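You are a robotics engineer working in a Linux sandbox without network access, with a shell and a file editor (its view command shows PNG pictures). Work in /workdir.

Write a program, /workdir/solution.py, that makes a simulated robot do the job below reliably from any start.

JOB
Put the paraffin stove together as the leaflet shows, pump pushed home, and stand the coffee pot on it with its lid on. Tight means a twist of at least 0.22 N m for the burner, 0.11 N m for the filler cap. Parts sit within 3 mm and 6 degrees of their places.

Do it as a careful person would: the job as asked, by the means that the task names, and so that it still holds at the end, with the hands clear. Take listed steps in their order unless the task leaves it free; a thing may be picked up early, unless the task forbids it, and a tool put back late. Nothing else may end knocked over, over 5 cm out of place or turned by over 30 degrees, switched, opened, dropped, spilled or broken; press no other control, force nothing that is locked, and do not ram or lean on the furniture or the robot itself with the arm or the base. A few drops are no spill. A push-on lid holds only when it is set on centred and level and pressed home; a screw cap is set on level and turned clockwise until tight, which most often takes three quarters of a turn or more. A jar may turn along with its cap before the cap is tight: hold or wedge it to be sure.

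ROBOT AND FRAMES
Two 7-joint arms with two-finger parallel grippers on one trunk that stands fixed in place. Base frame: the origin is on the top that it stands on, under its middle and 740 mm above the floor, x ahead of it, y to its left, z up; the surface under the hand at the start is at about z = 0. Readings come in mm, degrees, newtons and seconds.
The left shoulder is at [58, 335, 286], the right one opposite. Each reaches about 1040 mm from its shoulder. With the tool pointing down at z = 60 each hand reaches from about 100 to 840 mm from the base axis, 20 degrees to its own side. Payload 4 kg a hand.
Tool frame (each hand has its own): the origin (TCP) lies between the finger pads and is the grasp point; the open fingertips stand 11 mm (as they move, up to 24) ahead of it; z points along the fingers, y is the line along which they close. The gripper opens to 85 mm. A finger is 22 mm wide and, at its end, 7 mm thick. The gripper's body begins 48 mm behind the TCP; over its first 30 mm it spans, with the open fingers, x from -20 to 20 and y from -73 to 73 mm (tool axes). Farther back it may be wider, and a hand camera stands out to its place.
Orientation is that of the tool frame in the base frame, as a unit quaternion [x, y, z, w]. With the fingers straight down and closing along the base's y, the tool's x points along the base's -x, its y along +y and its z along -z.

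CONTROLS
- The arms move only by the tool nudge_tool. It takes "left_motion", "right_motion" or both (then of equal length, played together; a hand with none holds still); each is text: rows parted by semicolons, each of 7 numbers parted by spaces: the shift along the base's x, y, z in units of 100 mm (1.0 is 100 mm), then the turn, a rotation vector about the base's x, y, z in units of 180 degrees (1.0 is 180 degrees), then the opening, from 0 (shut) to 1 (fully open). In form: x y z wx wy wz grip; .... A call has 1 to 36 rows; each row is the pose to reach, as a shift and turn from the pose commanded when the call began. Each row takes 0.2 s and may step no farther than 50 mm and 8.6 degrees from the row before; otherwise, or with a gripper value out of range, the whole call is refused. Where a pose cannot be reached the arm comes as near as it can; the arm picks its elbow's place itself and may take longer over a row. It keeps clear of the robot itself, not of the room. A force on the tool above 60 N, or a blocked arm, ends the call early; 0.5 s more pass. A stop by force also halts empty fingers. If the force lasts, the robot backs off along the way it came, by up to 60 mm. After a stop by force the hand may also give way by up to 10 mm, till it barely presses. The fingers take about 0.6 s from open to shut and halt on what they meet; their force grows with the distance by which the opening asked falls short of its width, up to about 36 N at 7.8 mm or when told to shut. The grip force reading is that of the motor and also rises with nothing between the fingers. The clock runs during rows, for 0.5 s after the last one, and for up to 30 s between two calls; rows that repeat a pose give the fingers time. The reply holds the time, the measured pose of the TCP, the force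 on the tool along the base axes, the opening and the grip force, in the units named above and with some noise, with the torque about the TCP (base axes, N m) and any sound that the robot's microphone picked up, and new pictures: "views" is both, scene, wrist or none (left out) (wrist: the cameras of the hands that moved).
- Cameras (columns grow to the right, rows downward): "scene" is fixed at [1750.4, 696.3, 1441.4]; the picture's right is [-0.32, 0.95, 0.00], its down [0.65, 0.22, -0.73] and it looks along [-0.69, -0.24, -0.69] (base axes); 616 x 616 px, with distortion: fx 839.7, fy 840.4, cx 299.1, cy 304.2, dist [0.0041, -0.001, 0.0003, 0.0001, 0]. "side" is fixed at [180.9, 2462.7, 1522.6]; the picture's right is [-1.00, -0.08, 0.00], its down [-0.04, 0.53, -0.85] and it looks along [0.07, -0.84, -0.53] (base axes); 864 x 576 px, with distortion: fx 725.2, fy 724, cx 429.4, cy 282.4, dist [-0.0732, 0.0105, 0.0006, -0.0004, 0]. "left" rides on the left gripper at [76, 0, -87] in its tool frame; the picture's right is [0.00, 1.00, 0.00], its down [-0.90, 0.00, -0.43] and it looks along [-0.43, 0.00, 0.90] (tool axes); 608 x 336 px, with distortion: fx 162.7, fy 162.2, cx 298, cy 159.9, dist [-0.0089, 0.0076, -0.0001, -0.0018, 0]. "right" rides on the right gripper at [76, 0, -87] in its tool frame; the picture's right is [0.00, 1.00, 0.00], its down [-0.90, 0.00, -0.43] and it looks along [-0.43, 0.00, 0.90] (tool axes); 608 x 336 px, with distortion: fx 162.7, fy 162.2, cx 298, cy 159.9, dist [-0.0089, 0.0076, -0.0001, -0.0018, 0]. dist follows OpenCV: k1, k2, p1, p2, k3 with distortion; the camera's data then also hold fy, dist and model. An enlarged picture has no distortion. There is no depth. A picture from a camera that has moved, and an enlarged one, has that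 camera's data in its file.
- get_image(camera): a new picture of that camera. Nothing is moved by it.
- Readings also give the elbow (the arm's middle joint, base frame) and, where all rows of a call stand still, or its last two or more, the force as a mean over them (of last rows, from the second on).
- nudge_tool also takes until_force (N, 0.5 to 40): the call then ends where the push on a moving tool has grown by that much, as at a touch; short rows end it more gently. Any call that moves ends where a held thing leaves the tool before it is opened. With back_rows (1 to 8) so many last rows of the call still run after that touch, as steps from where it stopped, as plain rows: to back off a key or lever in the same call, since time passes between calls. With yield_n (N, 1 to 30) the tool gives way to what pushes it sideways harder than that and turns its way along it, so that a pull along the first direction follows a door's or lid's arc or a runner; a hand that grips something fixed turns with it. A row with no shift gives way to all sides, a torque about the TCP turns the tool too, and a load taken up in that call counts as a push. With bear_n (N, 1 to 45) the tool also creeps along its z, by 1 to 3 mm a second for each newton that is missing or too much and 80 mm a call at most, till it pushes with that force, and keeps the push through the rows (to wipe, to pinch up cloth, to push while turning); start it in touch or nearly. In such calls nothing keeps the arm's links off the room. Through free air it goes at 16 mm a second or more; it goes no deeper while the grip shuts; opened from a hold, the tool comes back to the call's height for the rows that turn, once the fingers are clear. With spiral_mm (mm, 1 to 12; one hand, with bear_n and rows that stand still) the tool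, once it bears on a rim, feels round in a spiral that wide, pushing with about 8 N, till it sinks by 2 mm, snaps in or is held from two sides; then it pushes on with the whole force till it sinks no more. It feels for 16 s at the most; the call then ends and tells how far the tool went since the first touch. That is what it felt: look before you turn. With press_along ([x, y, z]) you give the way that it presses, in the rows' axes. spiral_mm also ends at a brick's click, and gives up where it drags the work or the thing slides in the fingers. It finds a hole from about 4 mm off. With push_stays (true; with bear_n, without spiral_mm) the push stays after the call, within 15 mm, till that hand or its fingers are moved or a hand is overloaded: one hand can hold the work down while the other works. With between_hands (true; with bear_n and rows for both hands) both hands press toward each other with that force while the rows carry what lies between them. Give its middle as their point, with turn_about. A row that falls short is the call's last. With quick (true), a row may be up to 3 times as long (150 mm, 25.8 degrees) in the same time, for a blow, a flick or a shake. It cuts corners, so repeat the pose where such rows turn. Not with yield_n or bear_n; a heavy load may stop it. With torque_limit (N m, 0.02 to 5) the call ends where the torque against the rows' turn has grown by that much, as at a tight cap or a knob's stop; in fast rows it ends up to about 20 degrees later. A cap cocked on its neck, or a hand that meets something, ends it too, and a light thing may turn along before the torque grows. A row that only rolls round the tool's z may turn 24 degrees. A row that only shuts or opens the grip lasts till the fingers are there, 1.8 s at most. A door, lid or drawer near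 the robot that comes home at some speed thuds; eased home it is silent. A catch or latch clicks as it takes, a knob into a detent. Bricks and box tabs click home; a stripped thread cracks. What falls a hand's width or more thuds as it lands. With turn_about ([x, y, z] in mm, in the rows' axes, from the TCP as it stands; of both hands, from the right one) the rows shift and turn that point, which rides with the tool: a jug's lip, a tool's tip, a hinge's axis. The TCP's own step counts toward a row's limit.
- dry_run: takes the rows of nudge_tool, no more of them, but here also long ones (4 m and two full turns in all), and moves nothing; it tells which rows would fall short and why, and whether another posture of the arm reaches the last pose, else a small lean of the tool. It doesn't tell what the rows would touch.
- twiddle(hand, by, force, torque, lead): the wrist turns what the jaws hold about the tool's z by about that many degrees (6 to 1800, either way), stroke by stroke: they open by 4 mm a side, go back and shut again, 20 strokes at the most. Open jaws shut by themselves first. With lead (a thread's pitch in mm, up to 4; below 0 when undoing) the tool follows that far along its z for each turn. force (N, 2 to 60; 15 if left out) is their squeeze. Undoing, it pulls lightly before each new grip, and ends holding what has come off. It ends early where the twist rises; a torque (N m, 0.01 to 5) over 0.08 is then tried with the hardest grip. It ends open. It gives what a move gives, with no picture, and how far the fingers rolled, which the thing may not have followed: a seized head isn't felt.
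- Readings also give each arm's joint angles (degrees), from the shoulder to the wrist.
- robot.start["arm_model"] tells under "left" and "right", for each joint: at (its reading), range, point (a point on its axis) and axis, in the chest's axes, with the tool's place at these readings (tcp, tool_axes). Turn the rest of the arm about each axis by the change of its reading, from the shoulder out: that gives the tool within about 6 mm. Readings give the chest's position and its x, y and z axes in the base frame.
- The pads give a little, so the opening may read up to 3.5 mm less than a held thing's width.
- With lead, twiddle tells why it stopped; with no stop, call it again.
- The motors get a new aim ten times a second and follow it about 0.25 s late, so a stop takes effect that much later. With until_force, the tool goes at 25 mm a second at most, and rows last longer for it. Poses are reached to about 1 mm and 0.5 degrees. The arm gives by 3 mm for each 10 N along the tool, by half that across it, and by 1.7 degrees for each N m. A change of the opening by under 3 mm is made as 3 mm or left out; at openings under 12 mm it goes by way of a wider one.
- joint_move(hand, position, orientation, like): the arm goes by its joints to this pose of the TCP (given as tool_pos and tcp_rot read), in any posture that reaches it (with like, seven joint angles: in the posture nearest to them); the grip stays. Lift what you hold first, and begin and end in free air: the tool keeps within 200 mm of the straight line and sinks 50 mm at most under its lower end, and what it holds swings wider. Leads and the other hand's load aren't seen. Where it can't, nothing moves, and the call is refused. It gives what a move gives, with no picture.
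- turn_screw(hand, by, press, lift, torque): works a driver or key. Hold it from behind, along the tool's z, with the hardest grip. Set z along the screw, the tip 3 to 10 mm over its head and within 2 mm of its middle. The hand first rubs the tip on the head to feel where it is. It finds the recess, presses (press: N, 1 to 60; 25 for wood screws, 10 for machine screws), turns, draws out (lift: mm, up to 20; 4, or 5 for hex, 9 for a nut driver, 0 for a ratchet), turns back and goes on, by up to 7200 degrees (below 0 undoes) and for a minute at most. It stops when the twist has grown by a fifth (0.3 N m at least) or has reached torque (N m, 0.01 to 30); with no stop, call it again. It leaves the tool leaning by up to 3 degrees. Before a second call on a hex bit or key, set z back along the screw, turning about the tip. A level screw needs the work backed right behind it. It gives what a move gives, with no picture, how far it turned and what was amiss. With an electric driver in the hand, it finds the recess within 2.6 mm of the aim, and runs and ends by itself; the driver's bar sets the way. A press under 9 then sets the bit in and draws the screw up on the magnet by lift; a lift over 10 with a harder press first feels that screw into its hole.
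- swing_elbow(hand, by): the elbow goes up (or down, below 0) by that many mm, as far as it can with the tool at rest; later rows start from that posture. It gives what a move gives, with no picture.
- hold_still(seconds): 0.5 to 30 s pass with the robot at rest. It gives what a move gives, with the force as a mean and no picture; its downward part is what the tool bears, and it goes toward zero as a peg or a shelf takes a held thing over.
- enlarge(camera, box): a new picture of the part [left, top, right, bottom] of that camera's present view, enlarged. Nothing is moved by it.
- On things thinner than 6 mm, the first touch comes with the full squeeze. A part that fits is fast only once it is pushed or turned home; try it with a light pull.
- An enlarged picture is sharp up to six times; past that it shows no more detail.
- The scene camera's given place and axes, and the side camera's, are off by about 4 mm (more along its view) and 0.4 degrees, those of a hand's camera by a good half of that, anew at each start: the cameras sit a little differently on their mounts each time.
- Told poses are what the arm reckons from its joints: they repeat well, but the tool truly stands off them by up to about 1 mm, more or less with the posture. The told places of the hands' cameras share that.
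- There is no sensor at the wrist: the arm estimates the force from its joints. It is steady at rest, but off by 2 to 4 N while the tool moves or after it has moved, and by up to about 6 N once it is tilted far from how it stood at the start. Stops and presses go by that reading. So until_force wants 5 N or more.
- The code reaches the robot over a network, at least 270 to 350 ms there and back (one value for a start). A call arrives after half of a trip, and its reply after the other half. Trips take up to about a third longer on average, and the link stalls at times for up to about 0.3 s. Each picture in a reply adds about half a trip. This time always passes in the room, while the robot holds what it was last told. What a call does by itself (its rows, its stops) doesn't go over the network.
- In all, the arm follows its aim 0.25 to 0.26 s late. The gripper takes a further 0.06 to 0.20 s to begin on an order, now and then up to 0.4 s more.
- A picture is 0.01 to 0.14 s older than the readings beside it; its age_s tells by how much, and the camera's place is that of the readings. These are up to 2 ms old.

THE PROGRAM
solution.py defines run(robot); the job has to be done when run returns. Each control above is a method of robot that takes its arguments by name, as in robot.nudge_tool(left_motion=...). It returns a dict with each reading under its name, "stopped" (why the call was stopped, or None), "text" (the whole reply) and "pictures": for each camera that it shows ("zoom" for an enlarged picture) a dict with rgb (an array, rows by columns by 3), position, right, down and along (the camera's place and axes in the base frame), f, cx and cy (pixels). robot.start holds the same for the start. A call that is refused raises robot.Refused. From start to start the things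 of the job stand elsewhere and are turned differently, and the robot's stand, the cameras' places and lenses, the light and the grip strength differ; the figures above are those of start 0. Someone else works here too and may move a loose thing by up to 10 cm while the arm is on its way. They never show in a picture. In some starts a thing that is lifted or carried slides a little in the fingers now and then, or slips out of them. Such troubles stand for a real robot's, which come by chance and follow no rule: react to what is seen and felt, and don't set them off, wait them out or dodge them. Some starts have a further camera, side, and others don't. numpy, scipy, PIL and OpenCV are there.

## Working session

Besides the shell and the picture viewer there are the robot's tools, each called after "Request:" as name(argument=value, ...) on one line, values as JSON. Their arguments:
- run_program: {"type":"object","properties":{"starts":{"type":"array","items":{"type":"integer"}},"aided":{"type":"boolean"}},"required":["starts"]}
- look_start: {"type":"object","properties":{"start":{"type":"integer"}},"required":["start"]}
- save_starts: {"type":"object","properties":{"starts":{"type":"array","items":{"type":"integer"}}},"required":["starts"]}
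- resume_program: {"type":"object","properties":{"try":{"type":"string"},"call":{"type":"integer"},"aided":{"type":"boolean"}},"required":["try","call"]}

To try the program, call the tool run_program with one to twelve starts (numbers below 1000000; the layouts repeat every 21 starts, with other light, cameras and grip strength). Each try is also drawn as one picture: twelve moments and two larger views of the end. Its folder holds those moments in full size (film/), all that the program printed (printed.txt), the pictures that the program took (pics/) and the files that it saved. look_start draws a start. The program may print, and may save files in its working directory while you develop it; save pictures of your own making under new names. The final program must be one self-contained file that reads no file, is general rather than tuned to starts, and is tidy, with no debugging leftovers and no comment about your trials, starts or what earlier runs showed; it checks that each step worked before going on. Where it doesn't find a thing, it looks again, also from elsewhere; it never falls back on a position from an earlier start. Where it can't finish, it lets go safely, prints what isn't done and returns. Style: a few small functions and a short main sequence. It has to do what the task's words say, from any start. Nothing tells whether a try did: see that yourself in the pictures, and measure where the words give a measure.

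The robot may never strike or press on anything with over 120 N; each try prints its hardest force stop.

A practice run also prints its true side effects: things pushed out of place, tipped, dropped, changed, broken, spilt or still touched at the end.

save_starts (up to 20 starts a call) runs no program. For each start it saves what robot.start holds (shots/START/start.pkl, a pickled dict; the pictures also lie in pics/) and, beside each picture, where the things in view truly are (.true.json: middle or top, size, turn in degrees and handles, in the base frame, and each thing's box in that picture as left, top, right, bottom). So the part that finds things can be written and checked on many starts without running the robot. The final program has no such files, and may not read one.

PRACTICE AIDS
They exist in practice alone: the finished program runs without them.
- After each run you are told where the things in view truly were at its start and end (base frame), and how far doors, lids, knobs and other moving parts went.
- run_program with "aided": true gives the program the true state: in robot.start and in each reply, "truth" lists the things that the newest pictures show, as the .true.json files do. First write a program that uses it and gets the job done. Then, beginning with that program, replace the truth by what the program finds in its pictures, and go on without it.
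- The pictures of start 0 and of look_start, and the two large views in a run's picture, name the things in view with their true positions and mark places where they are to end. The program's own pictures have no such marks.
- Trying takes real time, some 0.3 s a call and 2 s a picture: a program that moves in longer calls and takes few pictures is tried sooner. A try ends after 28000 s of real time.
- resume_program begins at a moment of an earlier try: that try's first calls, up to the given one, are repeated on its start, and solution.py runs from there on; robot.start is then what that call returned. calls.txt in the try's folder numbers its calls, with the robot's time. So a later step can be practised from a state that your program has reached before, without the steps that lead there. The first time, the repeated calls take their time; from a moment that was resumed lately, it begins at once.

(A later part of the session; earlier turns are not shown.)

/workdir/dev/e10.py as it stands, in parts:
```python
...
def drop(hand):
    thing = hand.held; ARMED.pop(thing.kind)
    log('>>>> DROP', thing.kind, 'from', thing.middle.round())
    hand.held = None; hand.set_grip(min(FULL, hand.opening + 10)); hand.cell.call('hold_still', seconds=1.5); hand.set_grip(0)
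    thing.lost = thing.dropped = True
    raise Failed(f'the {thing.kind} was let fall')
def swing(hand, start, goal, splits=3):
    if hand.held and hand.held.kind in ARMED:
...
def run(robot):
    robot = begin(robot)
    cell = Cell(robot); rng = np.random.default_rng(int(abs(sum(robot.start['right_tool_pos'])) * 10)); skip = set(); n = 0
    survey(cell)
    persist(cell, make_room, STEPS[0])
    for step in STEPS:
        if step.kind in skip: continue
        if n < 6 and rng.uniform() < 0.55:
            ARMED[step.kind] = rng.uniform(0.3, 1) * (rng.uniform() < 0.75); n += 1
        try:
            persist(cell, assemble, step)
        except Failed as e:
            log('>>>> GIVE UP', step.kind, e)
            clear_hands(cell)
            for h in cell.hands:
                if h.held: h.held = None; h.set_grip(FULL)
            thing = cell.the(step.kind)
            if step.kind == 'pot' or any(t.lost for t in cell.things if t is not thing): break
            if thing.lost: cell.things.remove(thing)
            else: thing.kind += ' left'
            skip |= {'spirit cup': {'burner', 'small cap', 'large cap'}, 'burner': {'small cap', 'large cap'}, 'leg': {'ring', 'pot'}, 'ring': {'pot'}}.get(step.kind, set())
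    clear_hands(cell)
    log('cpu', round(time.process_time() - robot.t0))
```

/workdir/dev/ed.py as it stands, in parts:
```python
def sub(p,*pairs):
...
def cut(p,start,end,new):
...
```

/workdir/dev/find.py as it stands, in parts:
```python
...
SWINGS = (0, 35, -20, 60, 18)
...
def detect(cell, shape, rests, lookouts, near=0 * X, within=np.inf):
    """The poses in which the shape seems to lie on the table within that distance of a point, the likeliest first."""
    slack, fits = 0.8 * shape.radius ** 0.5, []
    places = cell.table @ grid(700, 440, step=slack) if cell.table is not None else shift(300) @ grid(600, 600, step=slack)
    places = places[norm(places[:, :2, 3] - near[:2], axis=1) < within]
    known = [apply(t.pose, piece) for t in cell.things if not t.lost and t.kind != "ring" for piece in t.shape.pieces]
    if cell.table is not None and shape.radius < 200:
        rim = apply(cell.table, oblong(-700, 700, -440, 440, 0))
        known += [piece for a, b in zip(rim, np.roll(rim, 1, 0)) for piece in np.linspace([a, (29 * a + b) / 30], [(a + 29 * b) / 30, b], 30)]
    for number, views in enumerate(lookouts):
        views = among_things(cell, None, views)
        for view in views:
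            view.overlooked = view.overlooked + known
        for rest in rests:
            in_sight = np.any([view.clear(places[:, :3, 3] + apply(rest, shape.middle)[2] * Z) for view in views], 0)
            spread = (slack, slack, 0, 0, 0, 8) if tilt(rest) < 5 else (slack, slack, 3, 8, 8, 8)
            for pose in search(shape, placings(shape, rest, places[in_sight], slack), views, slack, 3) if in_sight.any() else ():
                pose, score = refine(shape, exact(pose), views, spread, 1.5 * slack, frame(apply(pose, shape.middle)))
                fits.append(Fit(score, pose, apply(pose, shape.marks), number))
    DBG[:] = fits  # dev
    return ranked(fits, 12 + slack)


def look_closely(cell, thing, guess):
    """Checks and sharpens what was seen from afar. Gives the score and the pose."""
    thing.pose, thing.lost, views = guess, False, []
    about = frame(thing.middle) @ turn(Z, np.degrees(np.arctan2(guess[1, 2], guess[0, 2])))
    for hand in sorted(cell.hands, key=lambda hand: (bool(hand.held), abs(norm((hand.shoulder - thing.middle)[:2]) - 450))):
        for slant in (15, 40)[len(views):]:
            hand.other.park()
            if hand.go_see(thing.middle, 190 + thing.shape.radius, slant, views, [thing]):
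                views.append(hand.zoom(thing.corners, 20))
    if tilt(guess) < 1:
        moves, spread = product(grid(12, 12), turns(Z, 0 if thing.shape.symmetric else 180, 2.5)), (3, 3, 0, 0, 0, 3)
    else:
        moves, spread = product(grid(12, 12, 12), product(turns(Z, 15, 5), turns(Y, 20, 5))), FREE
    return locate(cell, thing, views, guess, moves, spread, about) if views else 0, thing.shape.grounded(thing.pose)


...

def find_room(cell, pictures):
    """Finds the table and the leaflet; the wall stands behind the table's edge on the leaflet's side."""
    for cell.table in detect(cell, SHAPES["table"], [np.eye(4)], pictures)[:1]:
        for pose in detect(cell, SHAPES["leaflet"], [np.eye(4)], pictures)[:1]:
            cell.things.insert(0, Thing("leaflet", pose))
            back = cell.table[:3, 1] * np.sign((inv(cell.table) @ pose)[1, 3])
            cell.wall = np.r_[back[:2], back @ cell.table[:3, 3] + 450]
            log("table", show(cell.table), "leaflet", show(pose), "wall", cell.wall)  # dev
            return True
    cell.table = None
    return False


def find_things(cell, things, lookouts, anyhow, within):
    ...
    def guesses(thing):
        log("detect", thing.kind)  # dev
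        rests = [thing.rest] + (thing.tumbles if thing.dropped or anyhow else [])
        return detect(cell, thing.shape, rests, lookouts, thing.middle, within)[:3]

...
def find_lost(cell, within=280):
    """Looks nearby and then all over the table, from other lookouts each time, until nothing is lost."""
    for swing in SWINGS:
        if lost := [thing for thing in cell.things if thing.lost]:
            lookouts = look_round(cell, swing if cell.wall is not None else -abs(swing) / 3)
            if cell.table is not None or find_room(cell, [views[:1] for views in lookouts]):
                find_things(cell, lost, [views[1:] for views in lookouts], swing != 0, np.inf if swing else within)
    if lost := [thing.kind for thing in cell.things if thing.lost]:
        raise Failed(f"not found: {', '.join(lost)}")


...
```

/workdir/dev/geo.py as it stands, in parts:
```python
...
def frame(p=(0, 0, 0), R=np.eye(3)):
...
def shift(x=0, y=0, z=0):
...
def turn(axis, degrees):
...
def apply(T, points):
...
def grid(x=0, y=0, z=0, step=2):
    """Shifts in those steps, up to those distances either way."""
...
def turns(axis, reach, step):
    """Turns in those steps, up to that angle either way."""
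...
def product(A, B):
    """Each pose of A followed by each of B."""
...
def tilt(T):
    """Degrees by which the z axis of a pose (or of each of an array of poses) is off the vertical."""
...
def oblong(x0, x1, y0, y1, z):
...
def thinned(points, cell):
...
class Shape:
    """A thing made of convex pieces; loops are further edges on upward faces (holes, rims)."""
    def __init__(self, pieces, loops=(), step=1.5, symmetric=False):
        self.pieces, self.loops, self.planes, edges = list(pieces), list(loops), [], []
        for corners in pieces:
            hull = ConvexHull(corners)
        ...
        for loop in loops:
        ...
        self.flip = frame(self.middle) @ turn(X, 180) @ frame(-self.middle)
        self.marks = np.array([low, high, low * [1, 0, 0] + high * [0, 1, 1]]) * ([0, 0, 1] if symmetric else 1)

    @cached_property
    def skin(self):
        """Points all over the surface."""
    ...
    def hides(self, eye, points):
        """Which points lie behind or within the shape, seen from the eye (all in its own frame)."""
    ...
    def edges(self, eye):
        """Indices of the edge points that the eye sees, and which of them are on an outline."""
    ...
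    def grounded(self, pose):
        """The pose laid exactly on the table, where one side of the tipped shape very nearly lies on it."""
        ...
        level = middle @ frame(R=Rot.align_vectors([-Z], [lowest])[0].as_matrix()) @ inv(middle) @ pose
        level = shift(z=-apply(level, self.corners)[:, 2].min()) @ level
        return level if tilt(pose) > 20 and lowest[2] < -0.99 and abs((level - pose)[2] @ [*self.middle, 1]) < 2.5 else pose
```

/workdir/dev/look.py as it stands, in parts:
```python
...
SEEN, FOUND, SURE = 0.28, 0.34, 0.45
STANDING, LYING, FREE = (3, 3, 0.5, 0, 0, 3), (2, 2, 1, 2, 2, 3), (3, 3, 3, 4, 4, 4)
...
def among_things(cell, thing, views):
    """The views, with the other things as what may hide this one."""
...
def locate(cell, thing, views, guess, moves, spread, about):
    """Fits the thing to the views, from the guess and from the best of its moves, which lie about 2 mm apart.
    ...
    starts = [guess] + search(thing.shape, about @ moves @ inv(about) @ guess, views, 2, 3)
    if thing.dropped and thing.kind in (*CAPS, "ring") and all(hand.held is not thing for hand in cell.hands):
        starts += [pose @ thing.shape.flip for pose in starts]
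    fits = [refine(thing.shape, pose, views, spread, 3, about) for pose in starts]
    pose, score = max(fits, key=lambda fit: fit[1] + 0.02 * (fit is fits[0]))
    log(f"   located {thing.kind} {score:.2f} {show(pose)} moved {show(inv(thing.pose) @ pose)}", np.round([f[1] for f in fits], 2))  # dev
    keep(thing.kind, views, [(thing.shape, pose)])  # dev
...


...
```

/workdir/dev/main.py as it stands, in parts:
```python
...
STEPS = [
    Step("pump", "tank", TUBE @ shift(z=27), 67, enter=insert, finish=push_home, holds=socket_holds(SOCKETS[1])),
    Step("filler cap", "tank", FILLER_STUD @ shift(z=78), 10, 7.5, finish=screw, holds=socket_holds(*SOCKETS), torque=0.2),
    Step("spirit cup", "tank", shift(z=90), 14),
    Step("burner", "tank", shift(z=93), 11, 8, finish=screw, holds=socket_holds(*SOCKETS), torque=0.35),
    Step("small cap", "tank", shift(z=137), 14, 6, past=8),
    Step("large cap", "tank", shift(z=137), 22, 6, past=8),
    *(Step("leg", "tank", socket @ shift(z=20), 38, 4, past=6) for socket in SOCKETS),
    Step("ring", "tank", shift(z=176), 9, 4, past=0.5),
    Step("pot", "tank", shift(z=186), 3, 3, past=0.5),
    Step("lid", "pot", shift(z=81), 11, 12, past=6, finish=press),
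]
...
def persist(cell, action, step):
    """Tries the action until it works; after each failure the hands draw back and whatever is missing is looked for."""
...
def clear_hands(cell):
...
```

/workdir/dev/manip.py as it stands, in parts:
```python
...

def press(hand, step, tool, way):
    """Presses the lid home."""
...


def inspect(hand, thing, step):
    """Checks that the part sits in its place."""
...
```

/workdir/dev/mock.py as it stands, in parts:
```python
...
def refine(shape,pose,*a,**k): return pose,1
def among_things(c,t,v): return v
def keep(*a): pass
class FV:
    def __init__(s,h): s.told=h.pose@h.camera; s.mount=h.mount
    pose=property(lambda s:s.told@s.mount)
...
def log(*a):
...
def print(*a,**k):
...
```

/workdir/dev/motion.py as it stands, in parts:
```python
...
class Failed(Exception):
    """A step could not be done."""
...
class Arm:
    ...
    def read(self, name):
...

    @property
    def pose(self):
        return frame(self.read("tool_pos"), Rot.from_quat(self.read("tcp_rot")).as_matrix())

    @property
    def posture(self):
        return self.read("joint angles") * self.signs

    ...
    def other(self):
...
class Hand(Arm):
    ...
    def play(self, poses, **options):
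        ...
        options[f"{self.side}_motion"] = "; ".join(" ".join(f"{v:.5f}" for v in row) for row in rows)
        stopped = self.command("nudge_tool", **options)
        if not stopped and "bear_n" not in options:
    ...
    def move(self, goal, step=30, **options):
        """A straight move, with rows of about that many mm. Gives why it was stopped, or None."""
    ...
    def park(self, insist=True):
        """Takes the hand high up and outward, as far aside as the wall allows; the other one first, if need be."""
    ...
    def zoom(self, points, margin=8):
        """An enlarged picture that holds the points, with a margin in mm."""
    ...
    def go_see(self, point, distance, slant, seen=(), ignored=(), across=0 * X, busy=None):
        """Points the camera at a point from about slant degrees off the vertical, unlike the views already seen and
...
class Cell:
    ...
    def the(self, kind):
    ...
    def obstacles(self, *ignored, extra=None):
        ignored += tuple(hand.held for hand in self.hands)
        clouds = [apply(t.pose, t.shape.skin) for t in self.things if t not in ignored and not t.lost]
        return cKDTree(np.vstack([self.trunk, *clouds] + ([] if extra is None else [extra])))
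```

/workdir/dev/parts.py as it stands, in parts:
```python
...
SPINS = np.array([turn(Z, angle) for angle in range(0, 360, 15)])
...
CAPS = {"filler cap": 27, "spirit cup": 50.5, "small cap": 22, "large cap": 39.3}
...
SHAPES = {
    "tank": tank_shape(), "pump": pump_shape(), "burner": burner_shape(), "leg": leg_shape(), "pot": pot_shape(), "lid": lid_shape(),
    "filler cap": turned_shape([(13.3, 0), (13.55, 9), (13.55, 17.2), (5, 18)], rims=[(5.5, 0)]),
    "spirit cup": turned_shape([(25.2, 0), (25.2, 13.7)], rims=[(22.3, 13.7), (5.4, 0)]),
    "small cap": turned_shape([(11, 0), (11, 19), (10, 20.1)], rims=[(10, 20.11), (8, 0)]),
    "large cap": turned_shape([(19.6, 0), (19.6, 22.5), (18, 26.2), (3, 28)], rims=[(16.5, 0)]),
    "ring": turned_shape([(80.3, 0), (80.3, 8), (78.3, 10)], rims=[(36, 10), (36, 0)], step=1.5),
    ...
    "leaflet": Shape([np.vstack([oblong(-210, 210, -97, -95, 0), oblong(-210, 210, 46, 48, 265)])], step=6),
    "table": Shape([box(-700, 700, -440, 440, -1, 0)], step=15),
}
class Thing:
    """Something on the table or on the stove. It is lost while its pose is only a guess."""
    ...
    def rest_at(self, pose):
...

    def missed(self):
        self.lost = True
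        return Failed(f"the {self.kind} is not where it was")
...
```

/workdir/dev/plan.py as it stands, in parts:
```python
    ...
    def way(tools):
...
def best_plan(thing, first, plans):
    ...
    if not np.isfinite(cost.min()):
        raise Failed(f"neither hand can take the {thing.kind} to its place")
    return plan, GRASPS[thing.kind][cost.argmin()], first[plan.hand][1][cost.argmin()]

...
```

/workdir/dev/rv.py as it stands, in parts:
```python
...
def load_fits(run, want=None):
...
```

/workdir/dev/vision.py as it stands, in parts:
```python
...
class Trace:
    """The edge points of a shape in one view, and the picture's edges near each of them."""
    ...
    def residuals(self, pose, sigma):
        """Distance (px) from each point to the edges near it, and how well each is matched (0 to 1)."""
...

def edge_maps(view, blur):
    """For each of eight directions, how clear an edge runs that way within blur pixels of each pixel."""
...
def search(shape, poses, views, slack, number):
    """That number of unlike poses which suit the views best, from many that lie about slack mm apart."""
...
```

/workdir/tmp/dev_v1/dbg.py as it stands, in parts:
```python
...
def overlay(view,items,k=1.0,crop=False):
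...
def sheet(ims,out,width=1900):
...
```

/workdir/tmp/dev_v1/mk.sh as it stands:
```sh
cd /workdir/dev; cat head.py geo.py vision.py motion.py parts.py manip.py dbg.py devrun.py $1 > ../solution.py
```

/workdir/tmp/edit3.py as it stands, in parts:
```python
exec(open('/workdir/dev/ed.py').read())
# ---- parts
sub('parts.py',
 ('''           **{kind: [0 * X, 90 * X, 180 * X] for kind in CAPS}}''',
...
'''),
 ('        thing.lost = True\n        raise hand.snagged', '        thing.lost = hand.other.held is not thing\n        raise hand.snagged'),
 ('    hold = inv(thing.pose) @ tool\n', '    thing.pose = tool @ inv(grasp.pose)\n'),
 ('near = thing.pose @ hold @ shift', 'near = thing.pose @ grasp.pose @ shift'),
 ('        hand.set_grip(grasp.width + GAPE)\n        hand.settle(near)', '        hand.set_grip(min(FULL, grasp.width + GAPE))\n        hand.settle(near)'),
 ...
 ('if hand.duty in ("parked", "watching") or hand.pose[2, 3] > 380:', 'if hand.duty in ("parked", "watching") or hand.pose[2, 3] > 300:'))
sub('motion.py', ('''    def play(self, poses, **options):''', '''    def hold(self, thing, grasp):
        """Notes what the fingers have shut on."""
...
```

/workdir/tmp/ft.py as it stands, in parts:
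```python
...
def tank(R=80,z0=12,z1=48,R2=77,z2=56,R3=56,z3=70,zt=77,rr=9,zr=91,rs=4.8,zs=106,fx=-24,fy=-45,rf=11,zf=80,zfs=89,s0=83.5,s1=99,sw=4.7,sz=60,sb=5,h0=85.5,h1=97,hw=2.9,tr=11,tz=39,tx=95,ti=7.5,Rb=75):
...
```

View /workdir/tmp/m.png

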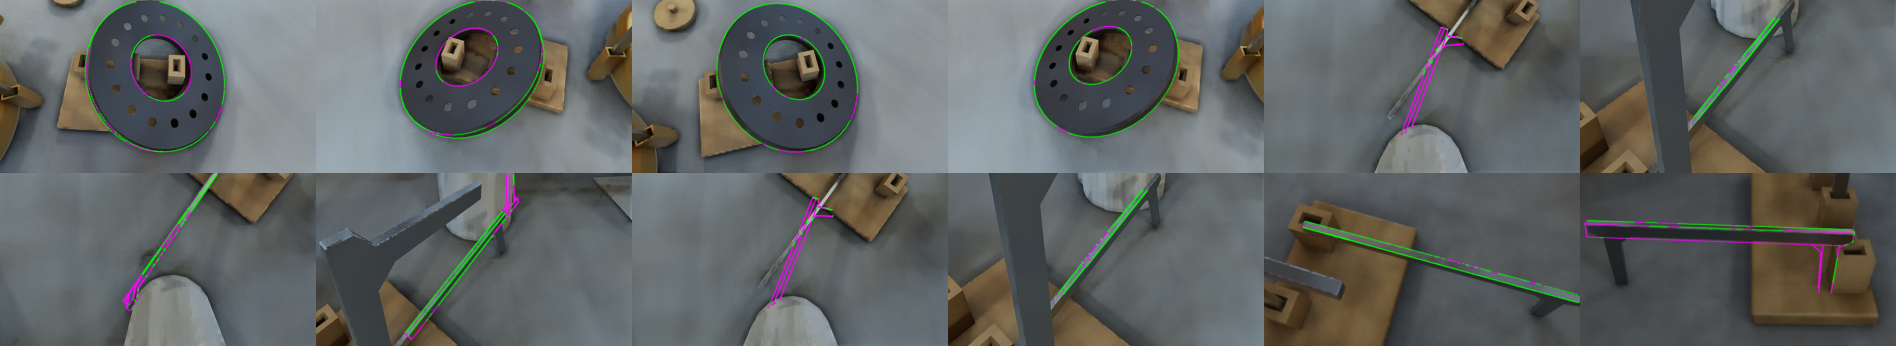

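```bash
cd /workdir && rm -rf tmp/dev_bak5 && cp -r dev tmp/dev_bak5 && cat > tmp/edit4.py <<'EOF'
exec(open('/workdir/dev/ed.py').read())
sub('geo.py',
 ('''        self.marks = np.array([low, high, low * [1, 0, 0] + high * [0, 1, 1]]) * ([0, 0, 1] if symmetric else 1)
''', '''        self.marks = np.array([low, high, low * [1, 0, 0] + high * [0, 1, 1]])
        if symmetric:
            self.marks = self.middle + np.outer([-0.7, 0.7], self.radius * Z)
'''),
 ('''        level = shift(z=-apply(level, self.corners)[:, 2].min()) @ level
        return level if tilt(pose) > 20 and lowest''', '''        level = shift(z=-min(level[2, 3], apply(level, self.corners)[:, 2].min())) @ level
        return level if tilt(pose) > 0.01 and lowest'''))
sub('parts.py', ('rims=[(5.5, 0)]', 'rims=[(7.1, 0)]'), ('(8, 0)]', '(8.5, 0)]'), ('(16.5, 0)', '(16.4, 0)'),
 ('''    "table": Shape''', '''    "leaflet's room": Shape([np.vstack([oblong(-222, 222, -112, -60, 0), oblong(-222, 222, 35, 60, 270)])], step=50),
    "table": Shape'''),
 ('''    def missed(self):
''', '''    def fell(self):
        self.rest_at(shift(z=self.level - self.pose[2, 3]) @ self.pose)
        self.lost = self.dropped = True
        return Failed(f"the {self.kind} slipped out of the fingers")

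    def missed(self):
'''),
 ('''    @property
    def middle(self):''', '''    @property
    def skin(self):
        """Points on its surface; while it is lost, also where it last rested."""
        return np.vstack([apply(pose, self.shape.skin) for pose in (self.pose, self.rest)[:1 + self.lost]])

    @property
    def middle(self):'''))
sub('motion.py', ('''                thing.lost = thing.dropped = True
                raise Failed(f"the {thing.kind} slipped out of the fingers")
''', '''                raise thing.fell()
'''), ('clouds = [apply(t.pose, t.shape.skin) for t in self.things if t not in ignored and not t.lost]', 'clouds = [thing.skin for thing in self.things if thing not in ignored]'))
sub('vision.py', ('''def edge_maps(''', '''def evidence(shape, pose, views):
    """How much more of the shape's edges the views show than they would by chance (mm)."""
    traces = (Trace(shape, pose, view, 1.5) for view in views)
    return sum(t.weight @ (t.residuals(pose, 0.4)[1] - 0.25) for t in traces if len(t.local))


def edge_maps('''))
open('/workdir/dev/vision.py', 'a').write('''

def home_in(shape, pose, views):
    """A pose above the table that suits the views, found by ever finer random moves from a rough guess."""
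    random, poses, count = np.random.default_rng(0), [pose], 6000
    for slack in (8, 8, 5, 3, 2):
        steps = slack * random.uniform(0.5, 4, (count, 1)) * random.normal(size=(2, count, 3))
        moves = np.tile(np.eye(4), (count, 1, 1))
        moves[:, :3, 3], moves[:, :3, :3] = steps[0], Rot.from_rotvec(steps[1] * 1.5 / shape.radius).as_matrix()
        poses = product(np.array(poses), frame(shape.middle) @ moves @ frame(-shape.middle))
        poses[:, 2, 3] = np.maximum(poses[:, 2, 3], -(poses[:, 2, :3] @ thinned(shape.corners, 8).T).min(1))
        poses = search(shape, poses, views, slack, 5)
    return refine(shape, poses[0], views, np.full(6, 4), 3, frame(apply(poses[0], shape.middle)))[0]
''')
sub('look.py', ('''    if thing.dropped and thing.kind in (*CAPS, "ring") and all(hand.held is not thing for hand in cell.hands):
        starts += [pose @ thing.shape.flip for pose in starts]
''', ''), ('''    log(f"   located''', '''    if thing.dropped and thing.kind in (*CAPS, "ring") and all(hand.held is not thing for hand in cell.hands):
        flipped = refine(thing.shape, pose @ thing.shape.flip, views, spread, 3, about)
        log("   evidence", pose[2, 2].round(1), round(evidence(thing.shape, pose, views)), round(evidence(thing.shape, flipped[0], views)))  # dev
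        pose, score = max((pose, score), flipped, key=lambda fit: evidence(thing.shape, fit[0], views))
    log(f"   located'''))
cut('find.py', 'def look_closely', 'def find_room', '''def close_views(cell, thing):
    """Two views of the place where the thing is thought to be."""
    views = []
    for hand in sorted(cell.hands, key=lambda hand: (bool(hand.held), abs(norm((hand.shoulder - thing.middle)[:2]) - 450))):
        for slant in (15, 40)[len(views):]:
            hand.other.park()
            if hand.go_see(thing.middle, 190 + thing.shape.radius, slant, views, [thing]):
                views.append(hand.zoom(thing.corners, 40 if thing.dropped else 20))
    return views


def in_the_open(cell, thing, pose):
    """Whether the thing in that pose would be above the table, and mostly not under or within other things."""
    points = apply(pose, thing.shape.skin)
    eye = points.mean(0) + 1000 * Z
    hidden = [t.shape.hides(apply(inv(t.pose), eye), apply(inv(t.pose), points)) for t in cell.things if not t.lost]
    return points[:, 2].min() > -5 and np.any(hidden, 0).mean() < 0.5


def sharpen(cell, thing, guess, views):
    """The score and the pose of the thing's best fit near the guess."""
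    thing.pose = guess
    about = frame(thing.middle) @ turn(Z, np.degrees(np.arctan2(guess[1, 2], guess[0, 2])))
    if tilt(guess) < 1:
        moves, spread = product(grid(12, 12), turns(Z, 0 if thing.shape.symmetric else 180, 2.5)), (3, 3, 0, 0, 0, 3)
    else:
        moves, spread = product(grid(12, 12, 12), product(turns(Z, 15, 5), turns(Y, 20, 5))), FREE
    score = locate(cell, thing, views, guess, moves, spread, about)
    return score * in_the_open(cell, thing, thing.pose), thing.shape.grounded(thing.pose)


def look_closely(cell, thing, guess):
    """Checks and sharpens a guess; a dropped thing may lean on others in any way. Gives the score and the pose."""
    thing.pose, shape = guess, thing.shape
    if not (views := close_views(cell, thing)):
        return 0, guess
    fit = sharpen(cell, thing, guess, views)
    if thing.dropped and fit[0] < SURE + 0.15 * (thing.kind == "leg"):
        seeds = product(np.array([guess, guess @ shape.flip]), SPINS[::24 if shape.symmetric else 6])
        shown = among_things(cell, thing, views)
        poses = [pose for seed in seeds if in_the_open(cell, thing, pose := home_in(shape, seed, shown))]
        if poses:
            pose = shape.grounded(max(poses, key=lambda pose: evidence(shape, pose, shown)))
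            fit = max(fit, sharpen(cell, thing, pose, views), key=lambda fit: fit[0] and evidence(shape, fit[1], shown))
    return fit


def confirm(cell, thing, guesses, enough=FOUND):
    """Settles on the best of the guesses for a thing, by close looks; without any good one it stays lost."""
    best, thing.lost = (0, thing.pose), True
    for guess in guesses:
        if best[0] < SURE:
            best = max(best, look_closely(cell, thing, guess), key=lambda option: option[0])
    thing.pose, thing.lost = thing.rest, best[0] < enough
    if not thing.lost:
        thing.rest_at(best[1])


''')
sub('find.py', ('Thing("leaflet", pose)', 'Thing("leaflet\'s room", pose)'),
 ('''    for swing in SWINGS:
''', '''    for thing in cell.things:
        if thing.lost and thing.dropped:
            confirm(cell, thing, [thing.pose], SURE)
    for swing in SWINGS:
'''),
 ('''    """Looks nearby and then all over the table, from other lookouts each time, until nothing is lost."""''',
  '''    """Looks where a thing fell, then nearby, then all over the table from other lookouts each time, until nothing is lost."""'''),
 ('''        rests = [thing.rest] + (thing.tumbles if thing.dropped or anyhow else [])
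''', '''        rests = ([] if thing.dropped else [thing.rest]) + (thing.tumbles if thing.dropped or anyhow else [])
'''),
 ('''    places = places[norm(places[:, :2, 3] - near[:2], axis=1) < within]
''', '''    places = places[norm(places[:, :2, 3] - near[:2], axis=1) < within]
'''))
sub('plan.py', ('''        raise Failed(f"neither hand can take the {thing.kind} to its place")
''', '''        thing.lost = True
        raise Failed(f"neither hand can take the {thing.kind} to its place")
'''))
sub('e10.py', ('''    thing.lost = thing.dropped = True
    raise Failed''', '''    thing.fell()
    raise Failed'''))
sub('mock.py', ("def keep(*a): pass\n", "def keep(*a): pass\ndef evidence(*a): return 1\n"))
EOF
python3 tmp/edit4.py
cat > tmp/c5.py <<'EOF'
exec(open('/workdir/dev/lib.py').read()); exec(open('/workdir/dev/rv.py').read())
ims=[]
for run,ns,truth in (('027_start101',(110,111),(366,149,37)),('027_start102',(86,92,94),(137,232,13)),('027_start93',(76,),(322,227,28))):
    F=load_fits(run,lambda e:e['n'] in ns)
    for n,(k,pose,views) in F.items():
        t0=time.time(); s=SHAPES[k]
        P=[home_in(s,seed,views) for seed in product(np.array([pose,pose@s.flip]),SPINS[::24 if s.symmetric else 6])]
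        E=[evidence(s,p,views) for p in P]; p=P[np.argmax(E)]
        print(run,n,'->',apply(p,s.middle).round(),p[2,2].round(2),truth,np.round(E),round(refine(s,p,views,FREE,3)[1],2),f'{time.time()-t0:.0f}s')
        ims+=[cv2.resize(overlay(v,[(s,p)]),None,fx=.52,fy=.52,interpolation=cv2.INTER_AREA) for v in views]
sheet(ims,'tmp/m.png')
# flip test on table fits of caps and ring
for st in (93,94,96,98,100,101,103):
    F=load_fits(f'027_start{st}',lambda e:e['kind'] in (*CAPS,'ring') and abs(e['pose'][2,2])>.999 and e['pose'][2,3]<32 and (len(e['views'])==2 or e['kind']=='ring')); out=[]
    for n,(k,pose,views) in F.items():
        s=SHAPES[k]; a=frame(apply(pose,s.middle)); up=pose if pose[2,2]>0 else pose@s.flip
        e=[evidence(s,refine(s,p,views,(3,3,0,0,0,0),3,a)[0],views) for p in (up,up@s.flip)]
        if max(e)>20: out.append(f'{k[:3]}{"" if pose[2,2]>0 else "^"} {e[0]:.0f}/{e[1]:.0f}')
    print(st,', '.join(out))
EOF
python3 tmp/c5.py
```

```text
027_start101 110 -> [367. 150.  37.] 0.92 (366, 149, 37) [449. 522.] 0.7 4s
027_start101 111 -> [368. 150.  37.] 0.92 (366, 149, 37) [516. 452.] 0.69 3s
027_start102 86 -> [136. 232.  12.] 0.26 (137, 232, 13) [ 79. -10. 105.  81. 380. 379.  83. 311.] 0.73 14s
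027_start102 92 -> [146. 240.  64.] -0.28 (137, 232, 13) [183. 190.  83. 181. 153. 106. 108. 236.] 0.53 11s
027_start102 94 -> [136. 232.  12.] 0.26 (137, 232, 13) [ 77.   6. 111.  97. 373. 303.  85. 373.] 0.73 12s
027_start93 76 -> [323. 227.  28.] 0.04 (322, 227, 28) [218. 107. 158. 134. 369. 135. 169. 131.] 0.61 13s
93 rin 530/165, spi 137/110, lar 101/-5, fil 71/54, sma 59/19
94 rin 562/151, spi 235/177, lar 166/-11, fil 89/62, sma 106/59, spi 231/179, spi 229/172, rin 291/93, rin 292/82, rin 626/176, rin 295/99, rin 276/82
96 rin 487/154, spi 225/172, lar 138/-22, fil 111/89, sma 64/40, fil 113/81, sma 57/27, lar^ 18/156
98 rin 476/77, spi 215/159, lar 142/-10, fil 129/94, sma 74/49, fil 98/63, fil 92/108, spi 226/167, sma 96/45, lar 152/1
100 rin 553/99, spi 256/190, lar 175/-4, fil 102/88, sma 84/43, fil 110/88, sma 87/36, rin 249/59, rin 246/70
101 rin 318/157, spi 272/203, lar 176/-7, fil 83/64, sma 66/39, spi 241/184, sma^ 28/65, lar^ 36/143, rin 266/94, rin 274/65, rin 239/143, rin 262/83, rin 272/56
103 rin 497/121, spi 234/170, lar 139/-13, fil 91/66, sma 88/36, spi 208/161, sma 86/46, rin 259/45, rin 259/40, rin 556/136, rin 292/101, rin 274/63
```

View /workdir/tmp/m.png

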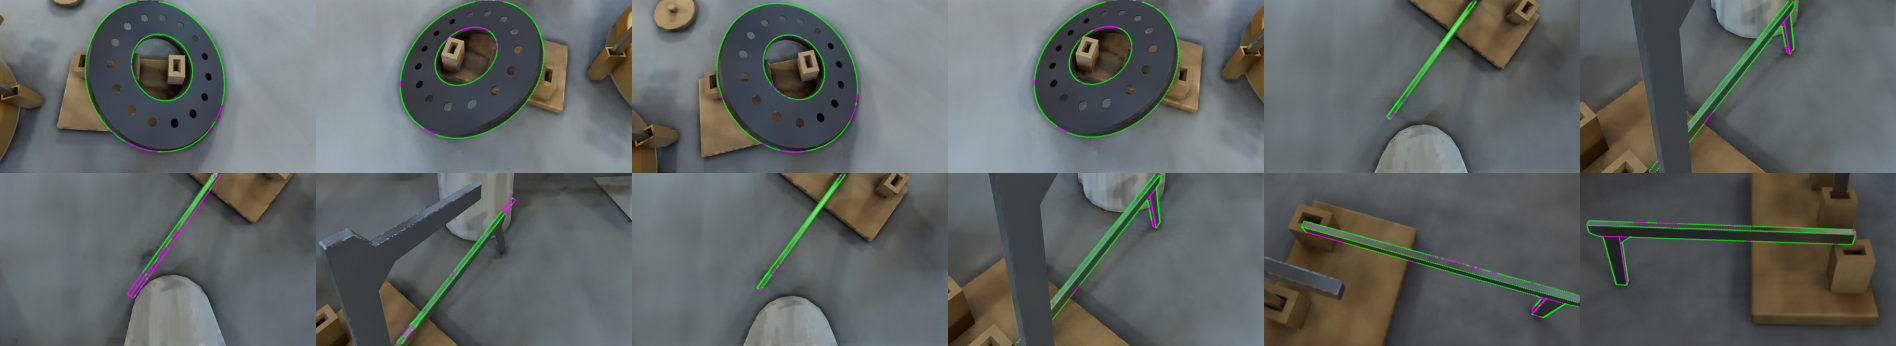

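```bash
cd /workdir && f=runs/027_start100/log.txt; n=$(grep -n "^###### ring" $f | head -1 | cut -d: -f1); grep "== leg" $f | cut -c1-90; sed -n "$n,\$p" $f | awk '/T pot ring 4[0-9]* -[0-9]* 1[89]/{p=1} p' | grep -v "enlarge\|votes\|joint_move\|detect\|T stove leaflet\|T pump\|T burner\|T leg st\|T coffee" | sed -E 's/ T=\[[^]]*\]//; s/t=[0-9.]* //; s/nudge_tool//; s/ypr//g; s/ moved.*//; s/#0 //; s/stopped in.*/STOP/; s/  */ /g' | cut -c1-120 | awk '/^###### pot/{q=1} /T copper coffee pot 4[0-9]* -[0-9]* 2[34]/{q=0} /^###### lid/{q=1} /located pot.*18[0-9]\./{q=0} !q || /T pot ring|T stove leg/' | head -75
```

```text
== leg off 0.8 mm 0.4 deg [ 0.38 -0.52 -0.5 ] ypr [ 0.02 -0.42 -0.09]
== leg off 1.5 mm 1.2 deg [ 0.43 -0.3  -0.39] ypr [ 0.46 -1.07 -0.11]
== leg off 0.6 mm 0.2 deg [-0.25  0.56 -0.26] ypr [-0.08 -0.1   0.18]
T pot ring 480 -102 196 0 0
T pot ring 480 -101 196 0 0
T pot ring 480 -101 197 0 0
 located tank 0.59 [ 479.83 -101.16 0.72] [134.31 0. 0. ]
 located ring 0.65 [ 479.7 -101.05 192.28] [134.21 0.04 -0.2 ]
#889 L p=[440.3, -61.2, 209.6] F=[-0.8, 0.5, -2.3] w=47.5 g=27.9 
T pot ring 480 -101 192 0 0
#890 {'until_force': 9} L p=[440.3, -62.0, 198.9] F=[-1.1, -0.1, 1.4] w=47.5 g=27.5 
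T stove leg 497 -39 102 0 75
T stove leg 525 -147 102 1 -45
T stove leg 417 -118 102 1 -166
T pot ring 480 -102 181 0 0
 lowered 0.71
#891 L p=[439.9, -61.4, 197.5] F=[-0.8, 0.0, 0.6] w=62.0 g=0.0 
T stove leg 496 -38 102 0 75
T stove leg 416 -117 102 0 -166
T pot ring 479 -102 181 0 0
#892 L p=[440.0, -61.2, 267.9] F=[-1.3, -0.4, -1.3] w=62.0 g=0.0 
 located tank 0.62 [ 479.47 -100.91 0.58] [134.59 0. 0. ]
 located ring 0.72 [ 479.43 -101.85 176.47] [136.92 -0.26 0.12]
== ring off 1.0 mm 0.3 deg [-0.64 0.69 -0.11] [ 2.33 -0.26 0.12]
T copper coffee pot 479 -101 241 0 136
T copper coffee pot 479 -102 241 0 136
 located tank 0.64 [ 479.58 -101.54 -0.69] [134.73 0. 0. ]
 located pot 0.45 [ 479.7 -102.1 195.12] [134.98 0. 0.19]
#1001 R p=[490.3, -61.3, 273.5] F=[-0.5, 0.1, -1.8] w=4.0 g=25.3 
T copper coffee pot 479 -101 237 0 135
#1002 {'until_force': 9} R p=[490.1, -61.0, 268.4] F=[-0.5, -0.5, -1.4] w=4.0 g=25.4 
T stove leg 416 -118 102 0 -165
T pot ring 480 -103 181 0 0
T copper coffee pot 479 -101 232 0 135
 lowered 0.69
#1003 R p=[490.1, -61.0, 267.3] F=[-0.7, -1.2, 0.4] w=18.2 g=0.1 
#1004 R p=[484.1, -85.6, 333.1] F=[-0.3, -0.9, 0.8] w=18.2 g=0.0 
 located tank 0.63 [ 480.33 -101.98 -0.84] [134.75 0. 0. ]
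 located pot 0.50 [ 480.12 -101.61 186.38] [135.03 0.59 -0.34]
== pot off 1.5 mm 0.7 deg [ 0.41 -0.11 1.22] [ 0.27 0.59 -0.34]
T stove leg 497 -39 102 1 75
 located pot 0.52 [ 479.48 -101.32 186.38] [135.27 0. 0. ]
 located lid 0.60 [ 479.3 -101.15 316.8 ] [120.03 -0.44 0.13]
#1099 R p=[478.2, -101.3, 335.8] F=[0.8, -0.2, 0.1] w=21.4 g=27.6 
 located pot 0.48 [ 479.2 -100.99 186.44] [135.24 0. 0. ]
 located lid 0.60 [ 478.74 -101.59 285.61] [120.07 0.45 -0.32]
#1104 R p=[478.9, -101.4, 330.9] F=[0.3, -1.1, 1.7] w=21.4 g=28.2 
#1105 {'until_force': 9} R p=[479.4, -101.3, 317.2] F=[0.3, -0.6, 2.1] w=21.4 g=27.7 STOP
T stove leg 525 -147 102 0 -45
T stove leg 417 -118 102 1 -165
T pot ring 481 -103 181 0 0
T copper coffee pot 480 -101 232 0 135
 lowered -0.44
#1106 R p=[479.5, -101.2, 317.2] F=[-0.9, -0.1, 8.5] w=21.4 g=28.4 
T stove leg 526 -147 102 0 -45
 pressed -0.44 [-0.9 -0.1 8.5]
#1107 R p=[479.6, -100.9, 317.1] F=[-0.7, -0.1, 14.4] w=21.4 g=28.1 
T stove leg 526 -147 102 1 -45
T stove leg 417 -118 101 1 -165
 pressed -0.54 [-0.7 -0.1 14.4]
#1108 R p=[480.0, -100.5, 317.2] F=[-2.3, -1.0, 20.5] w=21.4 g=27.5 
T stove leg 498 -38 102 1 75
T pot ring 482 -102 181 0 0
 pressed -0.44 [-2.3 -1. 20.5]
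#1109 R p=[477.9, -100.8, 317.4] F=[1.7, -1.3, 1.1] w=21.4 g=28.1 
T stove leg 496 -39 102 1 75
T stove leg 525 -147 102 1 -45
T stove leg 416 -118 102 1 -165
T pot ring 479 -103 181 0 0
T copper coffee pot 478 -101 232 0 135
#1110 R p=[478.0, -100.8, 317.3] F=[1.6, -2.1, 1.0] w=35.6 g=0.0 
T stove leg 497 -39 102 1 75
T stove leg 525 -148 102 0 -45
T stove leg 417 -118 102 1 -165
T pot ring 480 -104 181 0 0
T copper coffee pot 479 -102 232 0 135
#1111 R p=[478.2, -101.0, 387.4] F=[0.1, 0.0, 0.4] w=35.6 g=0.0 
T pot ring 481 -104 181 0 0
```

```bash
cd /workdir && for f in runs/02[4-7]*/log.txt; do awk -v f=$(basename $(dirname $f)) '/^###### lid/{p=1} p&&/lowered/{s=s" L"$2} p&&/pressed/{s=s" P"$2"/"$NF} p&&/^== lid/{s=s" ="$4} p&&/(click|thud|sound|heard)/{s=s" SND"} END{if(s)print f,s}' $f; done | tr -d ']'; grep -h -o "\(sound\|microphone\|heard\)[^|]*" runs/027*/log.txt | sort | uniq -c | sort -rn | head
```

```text
024_start49  L0.08 P-0.02/10.5 P-0.22/16.3 P-2.02/19.4 =1.3
025_start42  L-0.97 P-1.07/6.3 P-1.07/13.8 P-1.17/21.2 =1.0
025_start44  L-0.87 P-0.97/14.1 P-1.07/20.8 P-1.97/27.2 =1.1
026_start66  L-1.44 P-1.44/15.4 P-1.54/22.1 P-5.44/22.6 =1.3
026_start68  L-0.14 P-0.24/10.7 P-0.34/18.5 P-0.44/26.3 =1.1
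026_start70  L-0.69 P-0.79/7.5 P-0.89/15.2 P-1.19/19.6 =1.3
026_start85  L-0.14 P-0.24/10.8 P-0.34/19.1 P-0.34/25.6 =0.8
027_start100  L-0.44 P-0.44/8.5 P-0.54/14.4 P-0.44/20.5 =0.7
027_start101  L-0.28 P-0.38/10.5 P-0.38/19.5 P-3.28/23.2 =1.1
027_start102  L-0.86 P-0.86/9.7 P-0.86/ P-0.86/18.5 =0.4
027_start103  SND L0.3 P0.3/6.5 P0.2/12.8 P-0.2/17.8 =0.3
027_start93  L0.39 P0.39/9.2 P0.29/13.1 P0.19/16.7 =1.0
027_start94  L-0.79 P-0.79/ P-0.89/15.4 P-1.09/ =0.7
027_start96  L2.8 P2.7/9.2 P2.5/11.9 P2.1/14.9 =1.3
027_start98  L0.06 P0.06/12.4 P-0.04/17.4 P-0.34/ =0.9
027_start99  SND L-1.04 P-1.14/5.9 P-1.14/14.7 P-2.74/18.7 =1.1
     17 heard: thud
      4 heard: thud 
```

```bash
cd /workdir && grep -h "^== leg" runs/02[67]*/log.txt | sed 's/.*ypr//' | tr -d '[]' | awk '{print $2}' | sort -g | tr '\n' ' '; echo; grep -h "^== leg" runs/02[67]*/log.txt | sed 's/.*ypr//' | tr -d '[]' | awk '{print $3}' | sort -g | tr '\n' ' '; echo; cat tmp/sway.py | head -30
```

```text
-1.28 -1.24 -1.21 -1.18 -1.17 -1.16 -1.16 -1.16 -1.14 -1.07 -1.06 -1.05 -1.03 -0.94 -0.91 -0.86 -0.68 -0.67 -0.64 -0.62 -0.57 -0.53 -0.52 -0.47 -0.47 -0.42 -0.35 -0.32 -0.32 -0.29 -0.23 -0.15 -0.1 -0.1 -0.09 -0.09 -0.03 
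-0.74 -0.62 -0.41 -0.24 -0.2 -0.2 -0.18 -0.13 -0.11 -0.11 -0.1 -0.09 -0.08 -0.08 -0.07 -0.07 -0.06 -0.06 -0.06 -0.05 -0.05 -0.04 -0.03 -0.02 -0.02 0. 0.01 0.02 0.04 0.04 0.04 0.08 0.09 0.1 0.15 0.18 0.58 
import sys
exec(open('/workdir/dev/rv.py').read())
run=sys.argv[1]
F=load_fits(run,lambda e:e['kind'] in('tank','ring','pot','lid') and e['n']>60)
core=SHAPES['tank'].joined(SHAPES['pump'],STEPS[0].seat).joined(SHAPES['filler cap'],STEPS[1].seat).joined(SHAPES['spirit cup'],STEPS[2].seat)
first_ring=[n for n in F if F[n][0]=='ring'][0]
for n,(kind,pose,views) in F.items():
    if kind=='tank': T=pose; tv=views; continue
    if n<first_ring or len(views)<2: continue
    allv=[copy(v) for v in views]
    # same two cameras: wide and near pictures
    vs=[copy(v) for v in tv]
    top=[(SHAPES[kind],pose)]
    if kind in('pot','lid'): top.append((SHAPES['ring'],T@shift(z=176)))
    if kind=='lid': top.append((SHAPES['pot'],T@shift(z=186)))
    for v in vs: v.blockers=v.blockers+top+[(core,T)]
    out=[]
    for s in SOCKETS:
        p,sc=refine(SHAPES['leg'],T@s@shift(z=20),vs,(1,1,.5,1.5,1.5,2),4)
        d=apply(inv(T@s)@p,[0,0,156])-[0,0,176]; f=(inv(T@s)@p)[:2,3]
        out.append(f'top r{d[0]:+.1f} t{d[1]:+.1f} foot {f[0]:+.1f} {f[1]:+.1f} ({sc:.2f})')
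    print(n,kind,(inv(T)@pose)[:3,3].round(1),' | '.join(out))
```

```bash
cd /workdir && cat > tmp/edit5.py <<'EOF'
exec(open('/workdir/dev/ed.py').read())
sub('parts.py', ('''    def fell(self):
        self.rest_at(shift(z=self.level - self.pose[2, 3]) @ self.pose)
        self.lost = self.dropped = True
''', '''    def fell(self, obstacles):
        """Takes it to have dropped straight down: back to where it was, or onto whatever is below."""
        if norm((self.pose - self.rest)[:2, 3]) < 15:
            self.pose = self.rest
        else:
            while self.skin[:, 2].min() > 0 and obstacles.query(self.skin)[0].min() > 3:
                self.pose = shift(z=-2) @ self.pose
        self.rest_at(self.pose)
        self.lost = self.dropped = True
'''))
sub('motion.py', ('raise thing.fell()', 'raise thing.fell(self.cell.obstacles(thing))'))
sub('e10.py', ('thing.fell()', 'thing.fell(hand.cell.obstacles(thing))'))
sub('find.py', ('"""Two views of the place where the thing is thought to be."""', '"""Two views of the place where the thing is thought to be; three of a dropped thing."""'),
 ('for slant in (15, 40)[len(views):]:', 'for slant in (15, 40, 40)[len(views):2 + thing.dropped]:'),
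 ('''    if thing.dropped and fit[0] < SURE + 0.15 * (thing.kind == "leg"):''', '''    if thing.dropped and fit[0] < sure(thing):'''),
 ('''        if best[0] < SURE:''', '''        if best[0] < sure(thing):'''),
 ('''def sharpen(''', '''def sure(thing):
    """The score that needs no second look; a leg's straight post suits many edges."""
    return SURE + 0.12 * (thing.kind == "leg")


def sharpen('''))
cut('manip.py', 'def press(', 'def inspect(', '''def lean_in(hand, step, tool, way):
    """Leans a leg inward as far as its socket lets it, so that it won't give under the ring and the pot."""
    pivot = tool @ hand.in_hand @ shift(z=step.entry / 2)
    hand.move(pivot @ turn(Y, -1.4) @ inv(pivot) @ tool)


''')
sub('main.py', ('38, 4, past=6)', '38, 4, past=6, finish=lean_in)'), ('11, 12, past=6, finish=press)', '11, 3, past=1.5)'))
s = open('/workdir/dev/e10.py').read()
s = s.replace("if step.kind in skip: continue", "if step.kind in skip or step.kind in ('spirit cup', 'burner', 'small cap', 'large cap', 'filler cap'): continue")
s = s.replace("if n < 6 and rng.uniform() < 0.55:", "if n < 4 and rng.uniform() < 0.55:")
s = s.replace("    clear_hands(cell)\n    log('cpu'", """    if 'pot' not in skip:
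        h = cell.hands[0]; h.other.park(); views = []; tank = cell.the('tank')
        for _ in range(2):
            if h.go_see(tank.middle + 70 * Z, 330, 55, views, cell.things): views.append(h.zoom(np.vstack([tank.corners, cell.the('pot').corners])))
        T, sc = refine(SHAPES['tank'], tank.pose, among_things(cell, tank, views), STANDING, 3)
        R, sr = refine(SHAPES['ring'], T @ shift(z=176), among_things(cell, tank, views), (3, 3, 1, 0, 0, 0), 4)
        P, sp = refine(SHAPES['pot'], T @ shift(z=186), views, (3, 3, 1, 0, 0, 2), 4)
        log('>>>> FINAL', (R - T)[:3, 3].round(1), (P - T)[:3, 3].round(1), np.round([sc, sr, sp], 2))
    clear_hands(cell)
    log('cpu'""")
s = s.replace("    persist(cell, make_room, STEPS[0])\n", "    persist(cell, make_room, STEPS[0])\n")
open('/workdir/dev/e10.py', 'w').write(s)
EOF
python3 tmp/edit5.py; sh dev/mk.sh e10.py; (OMP_NUM_THREADS=1 timeout 560 python3 dev/mock.py 9 > tmp/o1.txt 2>&1 &  OMP_NUM_THREADS=1 timeout 560 python3 tmp/mockdrop.py 5 > tmp/o2.txt 2>&1; wait); cat tmp/o1.txt tmp/o2.txt | cut -c1-900
```

```text
9 74s 226 T8.2 |pum R4.0 |fil R2.7 |spi R2.4 |bur R14.8> L2.5 |sma R1.1 |lar R0.7 |leg L0.4 |leg L1.2 |leg L0.3 |rin L0.6 |pot L8.2> L0.7 |lid L0.5
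5 242s <pump 0 room 4> |pum R3.0 [25,0.3] <filler cap 2 room 58> |fil R31.7= M30.6/28.5 <spirit cup 1 room 24> |spi L7.8 <burner 1 room 3> |bur L16.6> L2.5 <small cap 1 room 28> |sma R34.8= M29.4/27.6 <large cap 2 room 28> |lar R29.4= M28.3/26.2 <leg 1 room 13> |leg L38.1= M27.4/25.4 <leg 2 room 25> |leg L37.7= M27.5/25.4 <leg 3 room 14> |leg L30.2 <ring 1 room 4> |rin L28.8= M27.7/25.6 <pot 0 room 5> |pot R0.7 <lid 1 room 9> |lid R29.4= M31.2/25.6
```

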